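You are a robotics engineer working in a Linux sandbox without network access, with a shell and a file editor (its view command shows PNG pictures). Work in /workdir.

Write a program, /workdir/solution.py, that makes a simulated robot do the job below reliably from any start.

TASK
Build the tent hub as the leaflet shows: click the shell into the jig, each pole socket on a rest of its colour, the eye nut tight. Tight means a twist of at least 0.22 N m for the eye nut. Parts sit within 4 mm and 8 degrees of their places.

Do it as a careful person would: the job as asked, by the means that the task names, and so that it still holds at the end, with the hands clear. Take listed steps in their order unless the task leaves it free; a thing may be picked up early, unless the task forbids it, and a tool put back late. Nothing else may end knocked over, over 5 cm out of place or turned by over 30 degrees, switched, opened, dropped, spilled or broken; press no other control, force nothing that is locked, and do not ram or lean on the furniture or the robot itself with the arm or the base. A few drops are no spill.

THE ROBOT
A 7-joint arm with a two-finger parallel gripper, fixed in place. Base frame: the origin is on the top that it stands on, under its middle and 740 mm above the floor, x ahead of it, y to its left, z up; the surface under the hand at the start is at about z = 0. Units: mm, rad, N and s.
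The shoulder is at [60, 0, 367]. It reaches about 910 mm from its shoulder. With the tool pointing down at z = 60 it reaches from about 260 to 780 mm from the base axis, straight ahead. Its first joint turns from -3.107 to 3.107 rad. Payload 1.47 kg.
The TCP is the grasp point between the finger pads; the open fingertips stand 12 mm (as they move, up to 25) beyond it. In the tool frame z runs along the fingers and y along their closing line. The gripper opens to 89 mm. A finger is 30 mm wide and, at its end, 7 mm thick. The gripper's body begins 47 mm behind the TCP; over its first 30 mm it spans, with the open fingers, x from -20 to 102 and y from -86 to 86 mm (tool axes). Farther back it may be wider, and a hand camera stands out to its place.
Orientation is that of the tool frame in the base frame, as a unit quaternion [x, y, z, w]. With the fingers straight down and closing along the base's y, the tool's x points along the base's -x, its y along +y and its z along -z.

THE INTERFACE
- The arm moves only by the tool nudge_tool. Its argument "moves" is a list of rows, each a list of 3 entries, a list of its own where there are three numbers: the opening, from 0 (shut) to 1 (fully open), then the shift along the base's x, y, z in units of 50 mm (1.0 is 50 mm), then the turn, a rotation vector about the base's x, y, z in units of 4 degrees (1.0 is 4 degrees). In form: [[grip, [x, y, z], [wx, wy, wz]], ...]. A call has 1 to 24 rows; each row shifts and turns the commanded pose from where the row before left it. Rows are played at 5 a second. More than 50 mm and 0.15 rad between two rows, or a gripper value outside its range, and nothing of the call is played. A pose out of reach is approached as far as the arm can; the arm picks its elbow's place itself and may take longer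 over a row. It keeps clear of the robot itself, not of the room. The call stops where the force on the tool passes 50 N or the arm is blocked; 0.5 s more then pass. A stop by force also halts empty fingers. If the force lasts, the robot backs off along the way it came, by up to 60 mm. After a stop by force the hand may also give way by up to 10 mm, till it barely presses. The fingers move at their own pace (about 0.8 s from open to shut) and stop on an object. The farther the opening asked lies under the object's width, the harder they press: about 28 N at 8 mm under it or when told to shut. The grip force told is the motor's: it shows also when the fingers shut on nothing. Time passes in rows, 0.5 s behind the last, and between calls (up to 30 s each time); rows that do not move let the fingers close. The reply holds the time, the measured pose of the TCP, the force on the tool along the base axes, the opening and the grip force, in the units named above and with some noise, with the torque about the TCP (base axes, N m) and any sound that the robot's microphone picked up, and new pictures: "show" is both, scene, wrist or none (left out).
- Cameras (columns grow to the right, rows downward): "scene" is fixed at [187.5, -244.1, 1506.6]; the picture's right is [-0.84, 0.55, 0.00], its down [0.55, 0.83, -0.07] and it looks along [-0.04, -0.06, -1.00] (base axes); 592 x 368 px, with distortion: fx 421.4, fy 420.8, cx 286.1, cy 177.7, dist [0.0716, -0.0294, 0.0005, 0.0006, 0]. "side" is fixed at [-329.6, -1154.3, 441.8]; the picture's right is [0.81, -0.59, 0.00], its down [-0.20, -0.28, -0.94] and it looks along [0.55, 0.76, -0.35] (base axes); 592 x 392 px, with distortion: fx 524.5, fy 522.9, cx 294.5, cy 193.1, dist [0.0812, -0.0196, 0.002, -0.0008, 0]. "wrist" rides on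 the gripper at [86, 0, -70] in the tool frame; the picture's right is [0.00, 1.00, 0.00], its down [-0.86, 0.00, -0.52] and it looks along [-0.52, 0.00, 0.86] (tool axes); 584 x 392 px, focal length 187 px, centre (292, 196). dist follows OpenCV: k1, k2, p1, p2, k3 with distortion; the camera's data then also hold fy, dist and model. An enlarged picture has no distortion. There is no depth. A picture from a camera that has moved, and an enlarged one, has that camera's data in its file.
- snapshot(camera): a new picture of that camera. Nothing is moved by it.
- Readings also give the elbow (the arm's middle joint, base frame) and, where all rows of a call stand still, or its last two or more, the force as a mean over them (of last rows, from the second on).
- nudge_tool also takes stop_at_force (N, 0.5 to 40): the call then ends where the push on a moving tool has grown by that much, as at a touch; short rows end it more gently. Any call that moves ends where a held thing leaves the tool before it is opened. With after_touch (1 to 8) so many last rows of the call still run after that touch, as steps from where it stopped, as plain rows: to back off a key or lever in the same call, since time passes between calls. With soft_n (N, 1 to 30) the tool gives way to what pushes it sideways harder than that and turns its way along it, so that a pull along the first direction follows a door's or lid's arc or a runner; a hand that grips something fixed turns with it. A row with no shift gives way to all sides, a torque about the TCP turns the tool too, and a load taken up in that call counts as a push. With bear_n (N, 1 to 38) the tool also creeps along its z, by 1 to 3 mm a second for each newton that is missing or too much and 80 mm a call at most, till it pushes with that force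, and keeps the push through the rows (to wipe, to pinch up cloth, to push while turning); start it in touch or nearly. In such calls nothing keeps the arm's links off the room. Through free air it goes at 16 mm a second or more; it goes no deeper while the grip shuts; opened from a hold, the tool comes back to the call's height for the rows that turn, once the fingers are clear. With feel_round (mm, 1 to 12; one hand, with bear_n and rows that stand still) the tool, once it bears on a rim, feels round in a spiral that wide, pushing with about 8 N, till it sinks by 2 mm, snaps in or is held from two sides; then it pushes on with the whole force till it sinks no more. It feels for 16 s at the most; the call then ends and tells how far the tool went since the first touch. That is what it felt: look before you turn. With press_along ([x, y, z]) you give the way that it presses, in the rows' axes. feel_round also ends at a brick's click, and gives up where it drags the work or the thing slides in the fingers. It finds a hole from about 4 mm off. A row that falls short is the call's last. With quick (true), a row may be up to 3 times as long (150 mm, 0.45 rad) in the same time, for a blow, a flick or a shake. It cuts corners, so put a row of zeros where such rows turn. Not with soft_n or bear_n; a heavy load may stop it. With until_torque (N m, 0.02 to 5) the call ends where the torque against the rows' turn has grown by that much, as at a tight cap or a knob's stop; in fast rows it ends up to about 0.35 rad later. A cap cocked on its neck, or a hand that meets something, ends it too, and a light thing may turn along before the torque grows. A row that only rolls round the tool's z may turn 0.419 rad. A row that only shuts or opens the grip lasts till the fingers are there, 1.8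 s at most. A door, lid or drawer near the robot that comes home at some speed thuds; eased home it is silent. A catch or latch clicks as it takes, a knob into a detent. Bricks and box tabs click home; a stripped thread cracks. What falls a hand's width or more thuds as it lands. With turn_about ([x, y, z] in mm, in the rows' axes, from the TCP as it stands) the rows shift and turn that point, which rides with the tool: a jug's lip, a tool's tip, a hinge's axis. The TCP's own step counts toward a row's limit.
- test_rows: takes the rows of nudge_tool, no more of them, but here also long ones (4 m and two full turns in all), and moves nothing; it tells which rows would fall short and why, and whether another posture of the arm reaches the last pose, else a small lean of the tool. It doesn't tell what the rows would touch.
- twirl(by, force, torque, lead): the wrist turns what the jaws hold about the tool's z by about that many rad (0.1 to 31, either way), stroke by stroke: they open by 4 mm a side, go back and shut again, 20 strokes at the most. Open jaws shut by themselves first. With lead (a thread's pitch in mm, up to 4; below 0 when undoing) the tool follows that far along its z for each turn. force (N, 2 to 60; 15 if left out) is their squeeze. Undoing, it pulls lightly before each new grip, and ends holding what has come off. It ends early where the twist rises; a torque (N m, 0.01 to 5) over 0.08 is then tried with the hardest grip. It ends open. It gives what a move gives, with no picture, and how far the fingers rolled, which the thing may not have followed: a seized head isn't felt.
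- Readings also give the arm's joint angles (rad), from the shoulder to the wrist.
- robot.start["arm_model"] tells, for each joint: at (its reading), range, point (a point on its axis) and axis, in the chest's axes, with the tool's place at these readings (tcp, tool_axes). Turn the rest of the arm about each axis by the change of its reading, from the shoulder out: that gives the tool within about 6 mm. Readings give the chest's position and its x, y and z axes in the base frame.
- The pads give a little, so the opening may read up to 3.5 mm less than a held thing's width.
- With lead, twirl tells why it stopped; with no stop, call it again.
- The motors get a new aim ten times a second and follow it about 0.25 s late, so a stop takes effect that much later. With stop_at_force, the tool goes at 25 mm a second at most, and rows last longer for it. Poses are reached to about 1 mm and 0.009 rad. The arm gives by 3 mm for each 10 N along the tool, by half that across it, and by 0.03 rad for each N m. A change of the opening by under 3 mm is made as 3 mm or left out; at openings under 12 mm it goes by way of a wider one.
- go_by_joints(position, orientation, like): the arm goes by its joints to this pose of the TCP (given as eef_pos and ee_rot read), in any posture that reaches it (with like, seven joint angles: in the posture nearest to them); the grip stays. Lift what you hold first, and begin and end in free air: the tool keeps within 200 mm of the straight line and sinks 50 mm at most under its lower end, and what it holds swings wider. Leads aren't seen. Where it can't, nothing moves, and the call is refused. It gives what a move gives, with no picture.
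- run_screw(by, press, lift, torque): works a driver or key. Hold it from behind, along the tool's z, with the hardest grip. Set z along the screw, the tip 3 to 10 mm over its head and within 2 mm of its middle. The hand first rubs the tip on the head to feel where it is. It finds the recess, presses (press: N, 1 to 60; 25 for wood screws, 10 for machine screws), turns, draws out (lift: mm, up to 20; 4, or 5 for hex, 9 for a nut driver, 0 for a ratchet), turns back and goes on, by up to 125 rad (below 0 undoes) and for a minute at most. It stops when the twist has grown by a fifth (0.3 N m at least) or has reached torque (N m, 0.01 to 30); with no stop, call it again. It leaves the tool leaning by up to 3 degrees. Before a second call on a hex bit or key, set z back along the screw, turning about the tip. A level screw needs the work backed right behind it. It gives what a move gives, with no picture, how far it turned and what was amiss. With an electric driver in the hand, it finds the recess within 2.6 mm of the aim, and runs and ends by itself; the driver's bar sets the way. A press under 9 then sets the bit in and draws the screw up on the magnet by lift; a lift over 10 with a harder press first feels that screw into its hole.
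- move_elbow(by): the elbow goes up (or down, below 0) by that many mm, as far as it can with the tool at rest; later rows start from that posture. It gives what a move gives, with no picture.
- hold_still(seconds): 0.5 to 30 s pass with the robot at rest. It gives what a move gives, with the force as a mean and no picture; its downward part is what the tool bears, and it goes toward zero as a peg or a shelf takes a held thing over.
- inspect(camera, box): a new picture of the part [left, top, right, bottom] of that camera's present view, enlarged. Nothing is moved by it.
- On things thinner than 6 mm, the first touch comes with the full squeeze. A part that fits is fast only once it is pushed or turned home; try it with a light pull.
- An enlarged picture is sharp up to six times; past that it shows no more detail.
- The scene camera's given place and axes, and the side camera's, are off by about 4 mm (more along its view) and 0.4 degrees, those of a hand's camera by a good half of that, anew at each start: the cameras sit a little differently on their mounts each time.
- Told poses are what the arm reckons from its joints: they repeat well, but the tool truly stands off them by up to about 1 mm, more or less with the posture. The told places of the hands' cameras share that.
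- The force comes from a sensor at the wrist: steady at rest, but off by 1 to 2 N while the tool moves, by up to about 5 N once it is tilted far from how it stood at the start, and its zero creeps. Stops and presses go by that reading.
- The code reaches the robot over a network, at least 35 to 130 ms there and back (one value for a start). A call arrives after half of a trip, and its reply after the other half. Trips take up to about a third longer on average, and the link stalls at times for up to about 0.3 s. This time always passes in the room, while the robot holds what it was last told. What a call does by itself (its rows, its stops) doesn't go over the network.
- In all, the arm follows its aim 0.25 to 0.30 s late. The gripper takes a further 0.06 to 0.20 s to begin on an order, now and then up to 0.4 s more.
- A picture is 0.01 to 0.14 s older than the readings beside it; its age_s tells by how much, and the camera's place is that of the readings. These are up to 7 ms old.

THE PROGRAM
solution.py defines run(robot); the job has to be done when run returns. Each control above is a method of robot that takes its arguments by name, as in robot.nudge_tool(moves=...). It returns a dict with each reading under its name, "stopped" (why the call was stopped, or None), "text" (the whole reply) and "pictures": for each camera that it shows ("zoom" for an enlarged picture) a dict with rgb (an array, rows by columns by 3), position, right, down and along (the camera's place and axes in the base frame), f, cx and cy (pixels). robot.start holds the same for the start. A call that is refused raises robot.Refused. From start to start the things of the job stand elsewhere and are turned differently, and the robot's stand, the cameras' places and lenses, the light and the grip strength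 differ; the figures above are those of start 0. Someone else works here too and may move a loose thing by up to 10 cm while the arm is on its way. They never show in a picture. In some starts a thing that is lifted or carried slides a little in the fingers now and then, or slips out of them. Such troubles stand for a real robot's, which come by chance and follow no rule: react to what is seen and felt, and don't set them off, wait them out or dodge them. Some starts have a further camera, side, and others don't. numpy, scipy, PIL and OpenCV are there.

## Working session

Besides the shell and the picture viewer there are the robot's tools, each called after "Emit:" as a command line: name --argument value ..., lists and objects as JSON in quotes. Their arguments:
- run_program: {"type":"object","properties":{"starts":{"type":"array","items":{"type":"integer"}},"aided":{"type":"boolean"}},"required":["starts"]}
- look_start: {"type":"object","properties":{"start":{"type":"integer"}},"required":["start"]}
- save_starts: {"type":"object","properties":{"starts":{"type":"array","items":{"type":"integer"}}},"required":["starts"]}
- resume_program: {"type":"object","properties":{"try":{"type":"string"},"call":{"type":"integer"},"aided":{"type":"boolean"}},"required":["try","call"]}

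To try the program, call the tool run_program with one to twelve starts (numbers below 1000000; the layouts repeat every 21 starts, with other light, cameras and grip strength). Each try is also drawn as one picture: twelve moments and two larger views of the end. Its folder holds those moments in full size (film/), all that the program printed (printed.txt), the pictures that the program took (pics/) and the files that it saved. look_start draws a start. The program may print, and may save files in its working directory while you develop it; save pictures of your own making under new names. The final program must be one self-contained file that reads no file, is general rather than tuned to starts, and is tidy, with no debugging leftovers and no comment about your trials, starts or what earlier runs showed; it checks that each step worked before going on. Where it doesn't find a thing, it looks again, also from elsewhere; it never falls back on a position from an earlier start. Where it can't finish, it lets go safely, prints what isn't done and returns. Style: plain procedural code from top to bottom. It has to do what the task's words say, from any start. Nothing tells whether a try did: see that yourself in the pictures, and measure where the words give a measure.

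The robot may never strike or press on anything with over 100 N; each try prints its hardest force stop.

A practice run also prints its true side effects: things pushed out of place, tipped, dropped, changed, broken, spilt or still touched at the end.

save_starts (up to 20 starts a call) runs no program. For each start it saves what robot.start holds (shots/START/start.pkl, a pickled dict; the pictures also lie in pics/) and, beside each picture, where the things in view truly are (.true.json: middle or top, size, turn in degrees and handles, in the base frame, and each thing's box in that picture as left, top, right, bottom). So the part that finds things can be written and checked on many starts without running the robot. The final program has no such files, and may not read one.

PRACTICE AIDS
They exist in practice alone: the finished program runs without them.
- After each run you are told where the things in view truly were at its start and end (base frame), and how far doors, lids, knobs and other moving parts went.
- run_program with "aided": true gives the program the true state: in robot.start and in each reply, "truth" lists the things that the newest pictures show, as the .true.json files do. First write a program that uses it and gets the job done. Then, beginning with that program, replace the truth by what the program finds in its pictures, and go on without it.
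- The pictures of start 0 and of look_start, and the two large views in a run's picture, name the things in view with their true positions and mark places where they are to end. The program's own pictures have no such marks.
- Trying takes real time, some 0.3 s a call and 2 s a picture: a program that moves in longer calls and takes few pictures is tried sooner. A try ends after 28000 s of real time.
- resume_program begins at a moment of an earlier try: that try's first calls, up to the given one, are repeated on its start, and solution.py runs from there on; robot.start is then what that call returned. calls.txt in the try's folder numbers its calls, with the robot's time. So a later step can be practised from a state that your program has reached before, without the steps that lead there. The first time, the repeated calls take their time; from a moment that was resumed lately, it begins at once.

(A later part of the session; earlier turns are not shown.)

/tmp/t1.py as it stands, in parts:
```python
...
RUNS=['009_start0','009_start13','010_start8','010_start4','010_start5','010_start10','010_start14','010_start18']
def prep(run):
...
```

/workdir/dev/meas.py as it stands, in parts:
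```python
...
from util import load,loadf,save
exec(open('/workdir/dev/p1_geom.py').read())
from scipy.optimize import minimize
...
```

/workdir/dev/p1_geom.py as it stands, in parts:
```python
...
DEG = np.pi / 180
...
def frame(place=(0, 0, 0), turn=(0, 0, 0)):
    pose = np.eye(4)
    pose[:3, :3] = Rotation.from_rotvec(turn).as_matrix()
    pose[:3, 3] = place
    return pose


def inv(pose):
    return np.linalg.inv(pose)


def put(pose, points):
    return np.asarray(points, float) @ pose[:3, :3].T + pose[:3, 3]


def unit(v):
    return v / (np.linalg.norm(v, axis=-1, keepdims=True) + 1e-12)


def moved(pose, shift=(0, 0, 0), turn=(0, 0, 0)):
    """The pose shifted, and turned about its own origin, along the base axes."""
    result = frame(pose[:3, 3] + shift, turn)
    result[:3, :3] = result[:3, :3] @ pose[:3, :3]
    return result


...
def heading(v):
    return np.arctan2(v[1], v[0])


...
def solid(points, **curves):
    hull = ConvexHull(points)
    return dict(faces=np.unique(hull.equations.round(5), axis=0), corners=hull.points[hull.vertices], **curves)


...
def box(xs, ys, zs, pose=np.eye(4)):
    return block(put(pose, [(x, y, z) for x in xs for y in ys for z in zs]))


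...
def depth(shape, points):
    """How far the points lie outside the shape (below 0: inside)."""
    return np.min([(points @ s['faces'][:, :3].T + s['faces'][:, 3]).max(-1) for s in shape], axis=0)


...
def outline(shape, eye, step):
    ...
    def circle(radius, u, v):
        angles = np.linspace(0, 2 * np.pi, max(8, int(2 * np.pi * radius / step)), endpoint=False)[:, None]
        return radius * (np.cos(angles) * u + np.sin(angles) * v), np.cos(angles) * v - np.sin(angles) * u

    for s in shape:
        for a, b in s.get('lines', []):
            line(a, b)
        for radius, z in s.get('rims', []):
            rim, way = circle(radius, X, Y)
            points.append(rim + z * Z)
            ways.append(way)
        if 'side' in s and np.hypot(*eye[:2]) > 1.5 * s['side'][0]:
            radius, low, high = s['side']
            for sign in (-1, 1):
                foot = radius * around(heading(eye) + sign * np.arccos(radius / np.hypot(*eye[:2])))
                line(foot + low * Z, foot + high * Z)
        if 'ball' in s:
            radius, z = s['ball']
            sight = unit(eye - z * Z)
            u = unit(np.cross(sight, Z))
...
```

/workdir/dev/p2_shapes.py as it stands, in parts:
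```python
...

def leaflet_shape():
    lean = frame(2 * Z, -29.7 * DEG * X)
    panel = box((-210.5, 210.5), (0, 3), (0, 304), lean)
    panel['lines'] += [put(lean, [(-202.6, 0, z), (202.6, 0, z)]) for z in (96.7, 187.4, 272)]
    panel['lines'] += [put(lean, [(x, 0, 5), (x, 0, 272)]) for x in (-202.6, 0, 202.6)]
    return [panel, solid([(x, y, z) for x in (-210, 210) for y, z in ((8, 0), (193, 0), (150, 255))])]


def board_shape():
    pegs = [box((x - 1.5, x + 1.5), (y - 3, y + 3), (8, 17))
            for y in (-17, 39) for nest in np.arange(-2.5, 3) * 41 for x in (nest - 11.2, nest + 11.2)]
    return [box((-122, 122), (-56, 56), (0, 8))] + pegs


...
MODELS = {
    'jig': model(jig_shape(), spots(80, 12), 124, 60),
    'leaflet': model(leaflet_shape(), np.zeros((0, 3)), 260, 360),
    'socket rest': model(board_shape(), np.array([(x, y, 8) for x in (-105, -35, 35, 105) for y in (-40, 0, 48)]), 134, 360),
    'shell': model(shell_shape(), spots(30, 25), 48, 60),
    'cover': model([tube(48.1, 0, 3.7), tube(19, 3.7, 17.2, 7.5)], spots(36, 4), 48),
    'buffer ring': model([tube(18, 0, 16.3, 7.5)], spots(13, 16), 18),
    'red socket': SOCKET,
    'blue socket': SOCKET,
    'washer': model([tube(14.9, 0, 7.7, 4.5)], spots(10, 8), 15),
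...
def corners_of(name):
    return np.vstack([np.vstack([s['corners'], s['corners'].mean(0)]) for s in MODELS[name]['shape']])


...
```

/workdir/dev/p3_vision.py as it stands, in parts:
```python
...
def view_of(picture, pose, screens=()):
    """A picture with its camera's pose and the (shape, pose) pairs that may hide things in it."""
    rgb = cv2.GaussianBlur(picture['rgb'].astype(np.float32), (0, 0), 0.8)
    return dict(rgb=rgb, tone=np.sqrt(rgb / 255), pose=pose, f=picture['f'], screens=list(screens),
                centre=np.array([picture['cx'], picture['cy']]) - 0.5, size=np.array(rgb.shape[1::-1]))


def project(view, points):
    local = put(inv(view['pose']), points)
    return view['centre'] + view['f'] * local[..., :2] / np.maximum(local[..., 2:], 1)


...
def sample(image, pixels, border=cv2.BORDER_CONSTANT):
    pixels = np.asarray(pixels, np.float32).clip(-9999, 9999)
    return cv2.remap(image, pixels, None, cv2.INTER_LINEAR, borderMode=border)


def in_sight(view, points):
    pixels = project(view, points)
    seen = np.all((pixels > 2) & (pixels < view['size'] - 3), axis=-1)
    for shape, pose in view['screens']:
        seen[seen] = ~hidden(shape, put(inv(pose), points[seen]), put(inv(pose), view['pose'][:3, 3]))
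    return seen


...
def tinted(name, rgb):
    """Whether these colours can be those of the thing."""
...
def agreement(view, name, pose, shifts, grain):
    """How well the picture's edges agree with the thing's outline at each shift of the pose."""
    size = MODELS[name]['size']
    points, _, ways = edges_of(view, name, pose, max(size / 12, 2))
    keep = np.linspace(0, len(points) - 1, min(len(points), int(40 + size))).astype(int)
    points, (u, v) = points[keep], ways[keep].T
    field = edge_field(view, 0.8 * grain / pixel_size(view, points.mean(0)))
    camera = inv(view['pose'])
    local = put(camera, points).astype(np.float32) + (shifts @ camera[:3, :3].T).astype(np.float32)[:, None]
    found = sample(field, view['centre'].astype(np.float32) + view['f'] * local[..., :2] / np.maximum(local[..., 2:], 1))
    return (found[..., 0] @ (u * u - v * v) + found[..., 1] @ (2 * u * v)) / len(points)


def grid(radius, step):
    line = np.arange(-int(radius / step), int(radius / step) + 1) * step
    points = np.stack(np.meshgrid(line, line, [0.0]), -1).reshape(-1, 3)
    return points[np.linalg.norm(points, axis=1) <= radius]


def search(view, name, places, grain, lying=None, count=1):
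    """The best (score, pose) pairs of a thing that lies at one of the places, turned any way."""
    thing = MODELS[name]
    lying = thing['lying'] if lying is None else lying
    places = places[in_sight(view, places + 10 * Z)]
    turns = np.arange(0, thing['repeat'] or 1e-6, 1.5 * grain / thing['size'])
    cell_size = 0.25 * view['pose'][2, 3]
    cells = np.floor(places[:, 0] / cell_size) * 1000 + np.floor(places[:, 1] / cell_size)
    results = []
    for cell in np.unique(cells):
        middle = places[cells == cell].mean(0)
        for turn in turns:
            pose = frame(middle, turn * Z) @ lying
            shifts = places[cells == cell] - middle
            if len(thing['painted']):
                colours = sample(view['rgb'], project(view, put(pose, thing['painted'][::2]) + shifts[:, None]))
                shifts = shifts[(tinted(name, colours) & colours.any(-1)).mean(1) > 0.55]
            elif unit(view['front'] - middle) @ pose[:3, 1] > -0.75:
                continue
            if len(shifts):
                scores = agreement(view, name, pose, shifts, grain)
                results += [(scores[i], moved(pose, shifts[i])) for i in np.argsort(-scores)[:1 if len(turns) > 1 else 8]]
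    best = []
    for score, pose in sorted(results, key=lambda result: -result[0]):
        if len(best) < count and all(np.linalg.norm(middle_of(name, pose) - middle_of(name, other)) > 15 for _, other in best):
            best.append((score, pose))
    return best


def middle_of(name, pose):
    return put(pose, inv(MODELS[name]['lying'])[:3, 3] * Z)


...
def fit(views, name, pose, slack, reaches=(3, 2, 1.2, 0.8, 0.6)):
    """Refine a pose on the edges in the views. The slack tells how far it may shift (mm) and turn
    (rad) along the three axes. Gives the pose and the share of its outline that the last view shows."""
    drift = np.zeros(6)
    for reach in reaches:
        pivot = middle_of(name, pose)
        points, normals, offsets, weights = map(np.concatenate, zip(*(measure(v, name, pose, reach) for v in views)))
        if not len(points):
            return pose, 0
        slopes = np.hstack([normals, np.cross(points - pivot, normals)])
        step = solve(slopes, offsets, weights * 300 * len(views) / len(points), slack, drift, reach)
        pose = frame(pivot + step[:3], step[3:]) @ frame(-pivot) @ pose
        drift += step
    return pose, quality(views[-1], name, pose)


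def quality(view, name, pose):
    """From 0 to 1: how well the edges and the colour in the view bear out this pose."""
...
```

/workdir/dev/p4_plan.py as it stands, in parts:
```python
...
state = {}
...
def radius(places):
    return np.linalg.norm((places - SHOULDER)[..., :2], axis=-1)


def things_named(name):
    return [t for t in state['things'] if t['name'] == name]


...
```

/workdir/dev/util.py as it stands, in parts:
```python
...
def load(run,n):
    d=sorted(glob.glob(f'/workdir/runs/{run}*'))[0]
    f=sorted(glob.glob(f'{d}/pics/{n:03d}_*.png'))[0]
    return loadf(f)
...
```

View /workdir/pics/a.png

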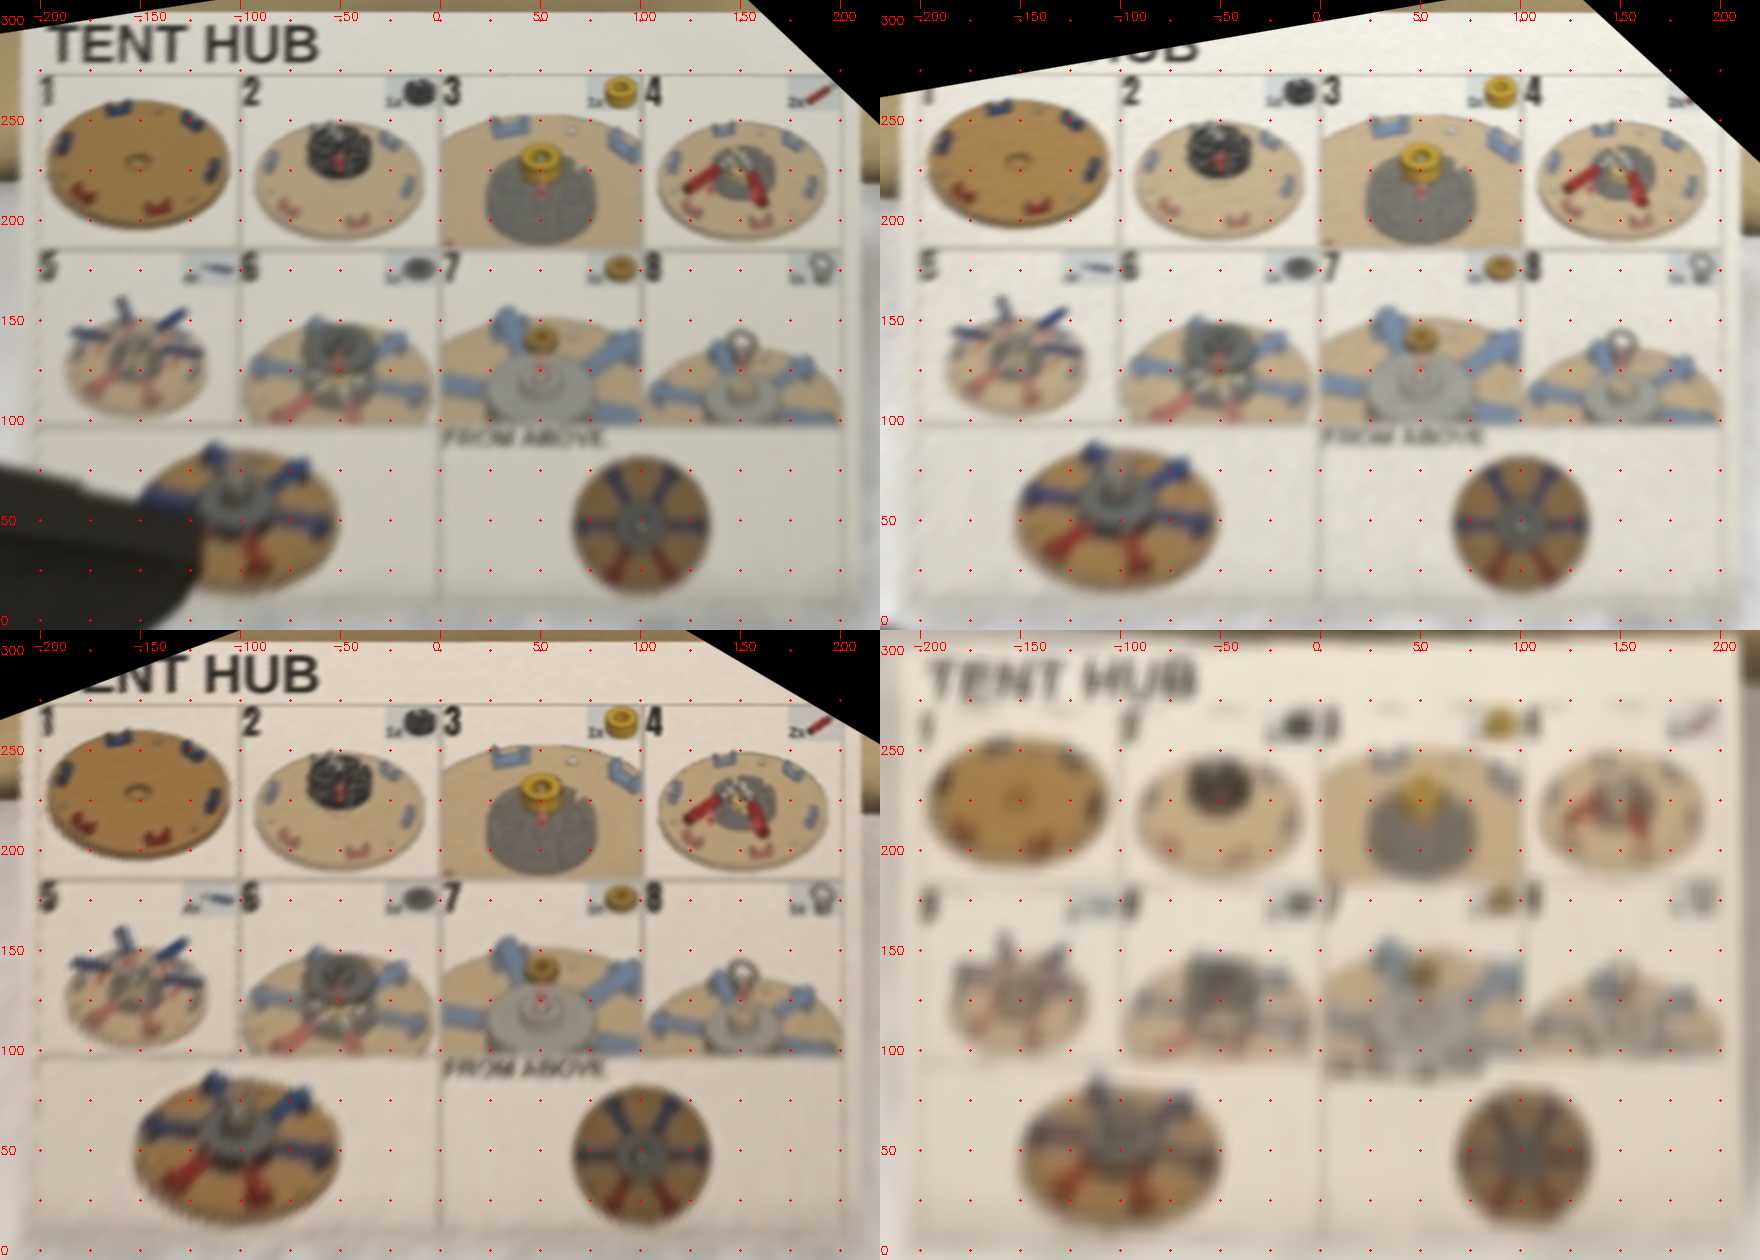

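```bash
cd /workdir; python3 - <<'EOF'
s=open('dev/p1_geom.py').read()
s=s.replace("""        if 'side' in s and""","""        for centre, u, v in s.get('ovals', []):
            rim, way = circle(np.linalg.norm(u), unit(u), v / np.linalg.norm(u))
            points.append(rim + centre)
            ways.append(unit(way))
        if 'side' in s and""")
open('dev/p1_geom.py','w').write(s)
s=open('dev/p2_shapes.py').read()
i=s.index("def leaflet_shape"); j=s.index("def board_shape")
s=s[:i]+'''def leaflet_shape():
    """The leaning panel with its round drawings, its prop, and the wall behind it."""
    lean = frame(2 * Z, -29.7 * DEG * X)
    panel = box((-210.5, 210.5), (0, 3), (0, 304), lean)
    panel['lines'] = [line for line in panel['lines'] if put(inv(lean), line)[:, 1].max() < 1]
    panel['ovals'] = [(put(lean, [x, 0, z]), wide * X, high * lean[:3, 2]) for x, z, wide, high in (
        (-151, 228, 45.5, 32.5), (-50.5, 219.5, 42.5, 30), (-50.5, 235, 16, 14), (50.5, 211, 27.5, 23),
        (151, 219.5, 42.5, 30), (-151.5, 127, 35.5, 25), (-101.5, 50, 51, 36.5), (101, 47.5, 34.5, 34.5))]
    return [panel, solid([(x, y, z) for x in (-210, 210) for y, z in ((8, 0), (193, 0), (150, 255))]),
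            solid(list(product((-500, 500), (200, 300), (0, 700))))]


'''+s[j:]
open('dev/p2_shapes.py','w').write(s)
s=open('dev/p3_vision.py').read()
i=s.index("def search("); j=s.index("def middle_of(")
s=s[:i]+'''def search(views, name, places, grain, lying=None, count=1, facing=None):
    """The best (score, pose) pairs of a thing that lies at one of the places, turned any way or facing a point."""
    thing, view = MODELS[name], views[-1]
    lying = thing['lying'] if lying is None else lying
    places = places[np.any([in_sight(v, places + 10 * Z) for v in views], axis=0)]
    turns = np.arange(0, thing['repeat'] or 1e-6, 1.5 * grain / thing['size'])
    cell_size = 0.25 * min(v['pose'][2, 3] for v in views)
    cells = np.floor(places[:, 0] / cell_size) * 1000 + np.floor(places[:, 1] / cell_size)
    results = []
    for cell, turn in product(np.unique(cells), turns):
        middle = places[cells == cell].mean(0)
        pose, shifts = frame(middle, turn * Z) @ lying, places[cells == cell] - middle
        if facing is not None and unit(facing - middle) @ pose[:3, 1] > -0.5:
            continue
        if len(thing['painted']):
            colours = sample(view['rgb'], project(view, put(pose, thing['painted'][::2]) + shifts[:, None]))
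            shifts = shifts[(tinted(name, colours) & colours.any(-1)).mean(1) > 0.55]
        if len(shifts):
            scores = np.mean([agreement(v, name, pose, shifts, grain) for v in views], axis=0)
            results += [(scores[i], moved(pose, shifts[i])) for i in np.argsort(-scores)[:1 if len(turns) > 1 else 8]]
    best = []
    for score, pose in sorted(results, key=lambda result: -result[0]):
        if len(best) < count and all(np.linalg.norm(middle_of(name, pose) - middle_of(name, other)) > 15 for _, other in best):
            best.append((score, pose))
    return best


'''+s[j:]
open('dev/p3_vision.py','w').write(s)
EOF
cat > /tmp/t3.py <<'EOF'
exec(open('/tmp/t1.py').read().split("if __name__")[0])
for run in RUNS:
    L,vs,T,jig=prep(run); c=jig[:3,3]
    lf=[t for t in T if t['name']=='leaflet'][0]['pose']
    V=[vs[n] for n in (0,3,1,2,16)]; t0=time.time()
    g=grid(300,8); g=g[np.linalg.norm(g,axis=1)>130]
    r=search(V,'leaflet',g+c,8,count=3,facing=c)
    fs=[fit(V,'leaflet',p,[20,20,.1,1e-4,1e-4,.2],(12,8,5,3)) for s,p in r]
    print(run,[(round(s,2),[round(quality(v,'leaflet',p),2) for v in V],(p-lf)[:2,3].round(),round((heading(p[:3,0])-heading(lf[:3,0]))/DEG)) for (s,_),(p,q) in zip(r,fs)],'%.1fs'%(time.time()-t0))
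    b=[t for t in T if t['name']=='socket rest']
    if not b: print('no board truth'); continue
    b=b[0]['pose']
    for V in ([vs[0],vs[3],vs[16],vs[2]],[vs[2]],[vs[3]]):
        t0=time.time(); g=grid(480,6); g=g[np.linalg.norm(g,axis=1)>170]
        r=search(V,'socket rest',g+c,6,count=2)
        out=[]
        for s,p in r:
            fs=[fit(V,'socket rest',p@frame(turn=a*Z),[20,20,.1,1e-4,1e-4,.2],(8,5,3,2)) for a in (0,np.pi)]
            p=max(fs,key=lambda f:f[1])[0]
            out.append((round(s,2),[round(f[1],2) for f in fs],(p-b)[:2,3].round(),round((heading(p[:3,0])-heading(b[:3,0]))/DEG%360)))
        print('    board',out,'%.1fs'%(time.time()-t0))
EOF
python3 /tmp/t3.py 2>&1 | sed 's/np.float64//g;s/np.float32//g;s/array//g;s/(\([-0-9.]*\))/\1/g'
```

```text
p3_vision:80: RuntimeWarning: Mean of empty slice.
numpy/_core/_methods.py:136: RuntimeWarning: invalid value encountered in divide
  ret = um.true_divide(
009_start0 [(0.61, [0.6, 0.6, 0.57, 0.59, 0.64], ([-3., -1.]), 0), (0.41, [0.61, 0.61, 0.56, 0.6, 0.63], ([-3., -1.]), 0), (0.36, [0.28, 0.27, 0.32, 0.27, 0.27], ([  4., -12.]), 6)] 7.6s
    board [(0.56, [0.62, 0.62], ([-3., -0.]), 180), (0.44, [0.33, 0.39], ([ -2., -37.]), 0)] 14.1s
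    board [(0.74, [0.65, 0.64], ([-2., -1.]), 180), (0.46, [0.26, 0.26], ([-16.,  38.]), 8)] 4.1s
    board [(0.57, [0.53, 0.53], ([-4., -0.]), 180), (0.54, [0.49, 0.49], ([-4., 33.]), 360)] 3.6s
Traceback (most recent call last):
  File "/tmp/t3.py", line 7, in <module>
    r=search(V,'leaflet',g+c,8,count=3,facing=c)
  File "p3_vision", line 111, in search
  File "p3_vision", line 80, in agreement
  File "p3_vision", line 63, in edge_field
ValueError: cannot convert float NaN to integer
```

```bash
cd /workdir; python3 - <<'EOF'
s=open('dev/p3_vision.py').read()
s=s.replace("""    keep = np.linspace(0, len(points) - 1, min(len(points), int(40 + size))).astype(int)
""","""    if not len(points):
        return np.zeros(len(shifts))
    keep = np.linspace(0, len(points) - 1, min(len(points), int(40 + size))).astype(int)
""")
open('dev/p3_vision.py','w').write(s)
s=open('dev/p2_shapes.py').read()
s=s.replace("for y in (-40, 0, 48)]), 134, 360)","for y in (-40, 0, 48)]), 134, 180)")
open('dev/p2_shapes.py','w').write(s)
EOF
sed -i 's/for V in (\[vs\[0\],vs\[3\],vs\[16\],vs\[2\]\],\[vs\[2\]\],\[vs\[3\]\]):/for V in ([vs[0],vs[3],vs[16],vs[2]],[vs[2]]):/' /tmp/t3.py; python3 /tmp/t3.py 2>&1 | sed 's/np.float64//g;s/np.float32//g;s/array//g;s/(\([-0-9.]*\))/\1/g'
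```

```text
009_start0 [(0.61, [0.6, 0.6, 0.57, 0.59, 0.64], ([-3., -1.]), 0), (0.41, [0.61, 0.61, 0.56, 0.6, 0.63], ([-3., -1.]), 0), (0.36, [0.28, 0.27, 0.32, 0.27, 0.27], ([  4., -12.]), 6)] 7.6s
    board [(0.55, [0.62, 0.62], ([-3., -0.]), 180), (0.44, [0.33, 0.39], ([ -2., -37.]), 0)] 6.7s
    board [(0.74, [0.65, 0.64], ([-2., -1.]), 180), (0.41, [0, 0.28], ([-18.,  39.]), 4)] 2.0s
009_start13 [(0.55, [0.62, 0.62, 0.6, 0.6, 0.6], ([ 1., -2.]), 0), (0.31, [0.25, 0.25, 0.2, 0.31, 0.26], ([ -7., -11.]), -5), (0.28, [0.31, 0.3, 0.28, 0.28, 0.31], ([9., 5.]), 5)] 7.5s
    board [(0.46, [0.45, 0.49], ([ 3., -0.]), 360), (0.45, [0.2, 0.2], ([ 413., -466.]), 184)] 17.2s
    board [(0.74, [0.46, 0.54], ([-0.,  0.]), 360), (0.49, [0.28, 0.28], ([ 301., -463.]), 181)] 4.7s
010_start8 [(0.35, [0.64, 0.51, 0.2, 0.12, 0.11], ([3., 3.]), 0), (0.2, [0, 0, 0.09, 0.09, 0.14], ([-320.,  -48.]), 175), (0.19, [0.31, 0.23, 0.14, 0.13, 0.12], ([15.,  5.]), 6)] 7.4s
    board [(0.6, [0.18, 0.18], ([3., 1.]), 359), (0.49, [0.12, 0.18], ([ 34., -30.]), 359)] 59.2s
    board [(0.35, [0.28, 0.28], ([-7., -7.]), 178), (0.33, [0.09, 0.07], ([-269., -268.]), 227)] 15.0s
010_start4 [(0.44, [0.32, 0.24, 0.46, 0.6, 0.56], ([-2.,  2.]), 0), (0.24, [0.25, 0.18, 0.21, 0.27, 0.28], ([12., -3.]), -6), (0.23, [0.3, 0.29, 0.18, 0.26, 0.24], ([ 1., 10.]), 4)] 7.8s
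    board [(0.4, [0.18, 0.17], ([ 44., 602.]), 0), (0.39, [0.19, 0.19], ([102., 544.]), 180)] 16.5s
    board [(0.42, [0.18, 0.21], ([103., 532.]), 180), (0.41, [0.16, 0.18], ([119., 526.]), 179)] 4.2s
010_start5 [(0.48, [0.24, 0.3, 0.6, 0.38, 0.55], ([-2., -0.]), 0), (0.25, [0.22, 0.26, 0.18, 0.16, 0.21], ([-4.,  7.]), -6), (0.23, [0.24, 0.25, 0.27, 0, 0.22], ([-137., -159.]), 0)] 9.5s
    board [(0.52, [0.46, 0.55], ([-0., -1.]), 360), (0.24, [0.3, 0.32], ([-42., -62.]), 360)] 19.0s
    board [(0.82, [0.48, 0.57], ([ 0., -2.]), 360), (0.42, [0.3, 0.32], ([-42., -64.]), 360)] 4.8s
010_start10 [(0.59, [0.26, 0.28, 0.57, 0.6, 0.61], ([-2.,  0.]), 0), (0.34, [0.23, 0.22, 0.25, 0.21, 0.25], ([ 7., -2.]), 5), (0.31, [0.23, 0.24, 0.19, 0.26, 0.24], ([-21.,   3.]), -8)] 7.6s
    board [(0.63, [0.22, 0.14], ([ 0., -6.]), 180), (0.39, [0.11, 0.11], ([-30.,  11.]), 360)] 6.8s
    board [(0.67, [0.49, 0.5], ([13., -7.]), 360), (0.43, [0.43, 0.42], ([-28.,  16.]), 180)] 2.1s
010_start14 [(0.54, [0.56, 0.56, 0.57, 0.31, 0.38], ([ 2., -1.]), 0), (0.39, [0.54, 0.54, 0.57, 0.3, 0.39], ([ 1., -1.]), 0), (0.26, [0.2, 0.2, 0.18, 0.26, 0.2], ([-25.,  -3.]), -9)] 8.4s
    board [(0.6, [0.45, 0.41], ([ 3., -2.]), 179), (0.38, [0.19, 0.18], ([  41., -577.]), 186)] 53.8s
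    board [(0.71, [0.61, 0.6], ([-2., -2.]), 180), (0.53, [0.22, 0.22], ([ -15., -529.]), 5)] 13.0s
010_start18 [(0.48, [0.37, 0.39, 0.6, 0.46, 0.66], ([ 1., -2.]), 0), (0.31, [0.26, 0.28, 0.22, 0.24, 0.28], ([-12.,  -9.]), -6), (0.22, [0.23, 0.24, 0.24, 0.24, 0.27], ([15., 13.]), 8)] 7.0s
    board [(0.4, [0.53, 0.45], ([-1., -0.]), 0), (0.3, [0, 0], ([ 369., -454.]), 2)] 9.9s
    board [(0.77, [0.47, 0.56], ([3., 0.]), 0), (0.56, [0.34, 0.41], ([-61.,   2.]), 0)] 2.7s
```

```bash
cd /workdir; cat > /tmp/t4.py <<'EOF'
exec(open('/tmp/t1.py').read().split("if __name__")[0])
COUNTS={'shell':1,'buffer ring':1,'red socket':2,'blue socket':4,'cover':1,'washer':1,'eye nut':1}
def grounded(places):
    heights=np.zeros(len(places))
    for t in things_named('jig')+things_named('socket rest'):
        base=MODELS[t['name']]['shape'][:1]
        heights[depth(base,put(inv(t['pose']),places*[1,1,0]+Z))<0]=base[0]['corners'][:,2].max()
    return places*[1,1,0]+np.outer(heights,Z)
rows=[]
for run in [RUNS[int(i)] for i in sys.argv[1:]]:
    L,vs,T,jig=prep(run); c=jig[:3,3]
    state['things']=[dict(name='jig',pose=jig)]+T
    lf=things_named('leaflet')[0]['pose']
    for n in (4,5,6,17,18,19,10,11,12,13,14,15):
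        v=vs[n]; v['screens'].append((MODELS['leaflet']['shape'],lf)); t0=time.time(); out=[]
        g=grid(620,3)+c; g=g[radius(g)<950]; g=grounded(g[in_sight(v,g)])
        if not len(g): continue
        for name,k in COUNTS.items():
            t1=time.time()
            for s,p in search([v],name,g,3,count=k+1):
                p,q=fit([v],name,p,[5,5,.3,.01,.01,.3],(4,3,2,1.5))
                d=min(np.linalg.norm((middle_of(name,p)-middle_of(name,t['pose']))[:2]) for t in things_named(name))
                rows.append((run,n,name,s,q,d,time.time()-t1))
        for t in T:
            if t['name'] in COUNTS and in_sight(v,put(t['pose'],corners_of(t['name']))).mean()>.95 and n not in range(10,16):
                if not any(r[0]==run and r[1]==n and r[2]==t['name'] and r[5]<12 for r in rows): print('missed',run,n,t['name'],t['pose'][:3,3].round())
        print(run,n,'%.1fs'%(time.time()-t0),end='; ')
    print()
pickle.dump(rows,open('/tmp/rows%s.pkl'%sys.argv[1],'wb'))
EOF
export OMP_NUM_THREADS=1 OPENBLAS_NUM_THREADS=1; (python3 /tmp/t4.py 0 1 2 3 > /tmp/a.txt 2>&1 & python3 /tmp/t4.py 4 5 6 7 > /tmp/b.txt 2>&1; wait); cat /tmp/a.txt /tmp/b.txt | sed 's/010_start//g;s/009_start//g'; cat > /tmp/t5.py <<'EOF'
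import pickle,numpy as np
rows=pickle.load(open('/tmp/rows0.pkl','rb'))+pickle.load(open('/tmp/rows4.pkl','rb'))
for name in ['shell','buffer ring','red socket','blue socket','cover','washer','eye nut']:
  for cam in ('wrist','scene'):
    R=[r for r in rows if r[2]==name and (10<=r[1]<16)==(cam=='scene')]
    print(name,cam,'T',' '.join('%.0f/%.0f'%(r[3]*100,r[4]*100)+('w' if '8'==r[0][-1] and r[0][-2]=='t' else '') for r in sorted(R,key=lambda r:r[4]) if r[5]<16)[:200])
    print('       F',' '.join('%.0f/%.0f(%s,%d,%.0f)'%(r[3]*100,r[4]*100,r[0][9:],r[1],r[5]) for r in sorted(R,key=lambda r:-r[4]) if r[5]>=16)[:130])
EOF
python3 /tmp/t5.py
```

```text
0 4 1.5s; 0 5 3.8s; 0 6 4.4s; 0 17 0.8s; 0 18 4.4s; 0 19 3.8s; 0 10 4.3s; 0 11 5.1s; 0 12 2.9s; 0 13 5.0s; 0 14 1.9s; 0 15 3.5s; 
13 4 1.5s; 13 5 3.8s; 13 6 4.7s; 13 17 0.5s; 13 18 3.8s; 13 19 4.2s; 13 10 3.3s; 13 11 2.2s; 13 12 6.5s; 13 13 2.1s; 13 14 5.2s; 13 15 2.7s; 
8 4 1.3s; 8 5 4.1s; 8 6 4.4s; 8 17 1.2s; missed 8 18 cover [ 849. -247.    0.]
missed 8 18 eye nut [ 691. -349.   15.]
8 18 5.0s; missed 8 19 eye nut [ 691. -349.   15.]
8 19 4.6s; 8 10 4.6s; 8 11 3.2s; 8 12 5.6s; 8 13 5.5s; 8 14 4.4s; 8 15 4.3s; 
4 4 4.5s; 4 5 4.1s; 4 6 2.3s; 4 17 4.6s; 4 18 6.3s; 4 19 3.8s; 4 10 4.3s; 4 11 2.4s; 4 12 4.8s; 4 13 4.6s; 4 14 4.1s; 4 15 4.8s; 
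5 4 4.2s; 5 5 4.3s; 5 6 4.3s; 5 17 0.2s; 5 18 0.4s; 5 19 1.0s; 5 10 4.7s; 5 11 3.5s; 5 12 4.0s; 5 13 2.6s; 5 14 4.9s; 5 15 4.1s; 
10 4 1.3s; 10 5 3.7s; 10 6 4.0s; 10 17 1.2s; 10 18 4.7s; 10 19 4.1s; 10 10 3.2s; 10 11 0.7s; 10 12 3.9s; 10 13 2.9s; 10 14 3.8s; 10 15 3.0s; 
14 4 1.3s; 14 5 3.5s; 14 6 4.1s; 14 18 3.2s; 14 19 4.3s; 14 10 4.0s; 14 11 2.3s; 14 12 3.6s; 14 13 3.1s; 14 14 2.0s; 14 15 1.4s; 
18 4 3.7s; 18 5 5.3s; 18 6 5.0s; 18 17 0.3s; 18 18 4.2s; 18 19 4.6s; 18 10 1.7s; 18 11 4.8s; 18 12 5.4s; 18 13 5.8s; 18 14 2.7s; 18 15 5.1s; 
shell wrist T 16/0w 9/0w 5/0w 21/15 5/15 14/17 40/50 47/50 42/51 51/51 51/51 58/53 46/53 51/53 46/54 61/54 50/55 36/56
       F 25/25(5,6,222) 29/24(18,18,195) 30/24(18,19,195) 7/18(14,5,42) 8/17(14,6,41) 8/14(13,18,63) 5/12(18,6,23) 16/12(13,6,326) 11/12(0,
shell scene T 17/14 33/42 47/45 43/47 35/48 41/48 28/48 55/51 50/51 49/52 48/54 53/54w 32/55 35/58w
       F 26/26(4,13,207) 28/23(18,11,192) 12/15(14,11,386) 9/15(13,13,370) 16/14(4,15,376) 18/13(18,15,567) 12/13(13,10,628) 10/13(4,11,410
buffer ring wrist T 23/17 80/35w 59/42w 87/64 87/64 63/65 87/65 88/66 88/66 85/66 85/66 63/68 87/70 87/72 55/74 92/76
       F 45/33(14,5,108) 45/30(14,6,108) 65/28(4,5,221) 70/25(18,6,269) 64/25(4,4,221) 72/25(18,5,269) 64/25(10,5,133) 70/25(14,19,110) 68/
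buffer ring scene T 88/64 90/65 90/65 90/67 89/71 88/72w 61/72 70/73 76/73 90/73 89/73 53/74 89/74 57/75w 91/75
       F 76/28(14,12,101) 74/27(0,12,109) 72/26(18,11,267) 71/25(18,13,272) 77/0(10,12,142) 77/0(10,14,142)
red socket wrist T 29/18 31/33 36/37 63/51 62/53 53/57 48/58 49/58 69/60 50/68 52/69
       F 53/51(13,5,32) 52/50(13,6,32) 46/50(4,5,33) 50/45(4,18,28) 50/42(4,19,28) 35/42(10,5,32) 33/41(10,6,31) 40/37(5,4,35) 43/30(5,5,34
red socket scene T 11/15 44/36 33/39 51/41w 39/41 51/42w 27/43 54/45w 33/46 53/50 62/51 64/51 61/53 58/53 54/54 62/56 55/56 61/67w 55/68 61/69
       F 49/59(10,12,24) 44/57(0,13,35) 26/54(14,11,25) 49/54(8,10,37) 44/50(5,10,33) 44/49(13,12,36) 42/48(4,10,32) 42/47(4,12,32) 30/44(1
blue socket wrist T 30/0 10/5w 4/7w 38/25 51/36w 52/39w 64/42 52/47 53/49 71/49 51/50 62/51 59/53 60/53 60/54 58/54 70/55 61/55 60/55 62/55 62/55 72/56 60/56 63/57 61/57 59/57 64/59 53/59 72/59 70/60 71/60 68/60
       F 51/53(4,17,35) 51/49(10,4,30) 39/48(18,4,30) 44/47(4,19,31) 45/46(4,5,32) 47/46(5,5,32) 46/46(4,4,30) 55/46(5,4,34) 47/46(4,5,30) 
blue socket scene T 9/9 20/10 19/16 27/17 23/21 48/30 23/37 60/40 40/41 64/45 57/46 38/48 54/48 67/50w 36/50w 68/51w 52/52 52/54w 52/54w 59/54 63/54 56/55 54/56 30/56 64/57 57/57 58/57 63/57 63/57 62/57 53/58 59/58 63/58
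       F 50/59(8,10,36) 43/58(0,14,35) 46/56(14,13,33) 47/53(8,10,28) 42/51(4,10,33) 45/50(5,13,23) 52/50(18,15,29) 39/50(13,12,30) 38/49(4
cover wrist T 85/65 85/65 76/66 81/67 85/67 82/68 85/69 87/69 84/69
       F 59/45(10,18,228) 58/44(18,18,200) 56/43(8,18,164) 55/43(0,18,369) 43/43(5,6,226) 49/43(8,5,164) 42/42(5,5,226) 34/41(13,18,185) 33
cover scene T 85/56 82/64w 84/64w 86/65 82/65 82/66 84/67 86/69 38/69 85/71
       F 34/66(13,12,181) 70/56(5,14,216) 49/55(5,12,217) 39/52(0,12,367) 69/52(13,14,181) 61/48(0,10,366) 57/45(8,13,161) 59/45(4,15,213) 
washer wrist T 82/35w 70/49 82/52 87/52 90/52 89/52 86/52 72/54 72/54 70/57 70/58 90/62 90/62 88/63 88/64 84/65 84/66 86/69 86/69
       F 40/39(13,6,261) 59/36(13,5,185) 61/35(10,19,136) 66/35(10,18,136) 59/34(14,5,261) 64/34(4,5,203) 55/33(5,5,166) 75/32(13,19,269) 3
washer scene T 69/39 82/54 83/57 81/57 82/58 81/58 83/58 86/58w 82/59 88/63 88/64 88/64 87/68 88/71
       F 55/44(0,13,118) 61/37(8,12,322) 63/36(8,13,245) 51/36(4,11,202) 60/35(10,13,197) 48/34(13,12,184) 65/34(8,13,323) 47/34(4,10,202) 
eye nut wrist T 52/36 52/36 34/38 62/39 60/42 53/43 55/45 54/45 57/46 57/46 47/46
       F 32/30(18,5,239) 45/28(18,18,145) 30/28(0,19,172) 41/27(13,18,26) 44/27(18,19,146) 31/27(8,19,115) 30/27(5,19,347) 33/26(18,18,164)
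eye nut scene T 55/36 52/37 60/38 46/41 59/41 55/42w 52/45 56/45 58/47 52/48
       F 26/29(5,12,706) 26/28(18,10,542) 27/26(8,14,732) 32/26(13,12,314) 23/26(0,14,446) 34/26(18,12,547) 47/26(8,11,216) 30/25(14,14,19)
```

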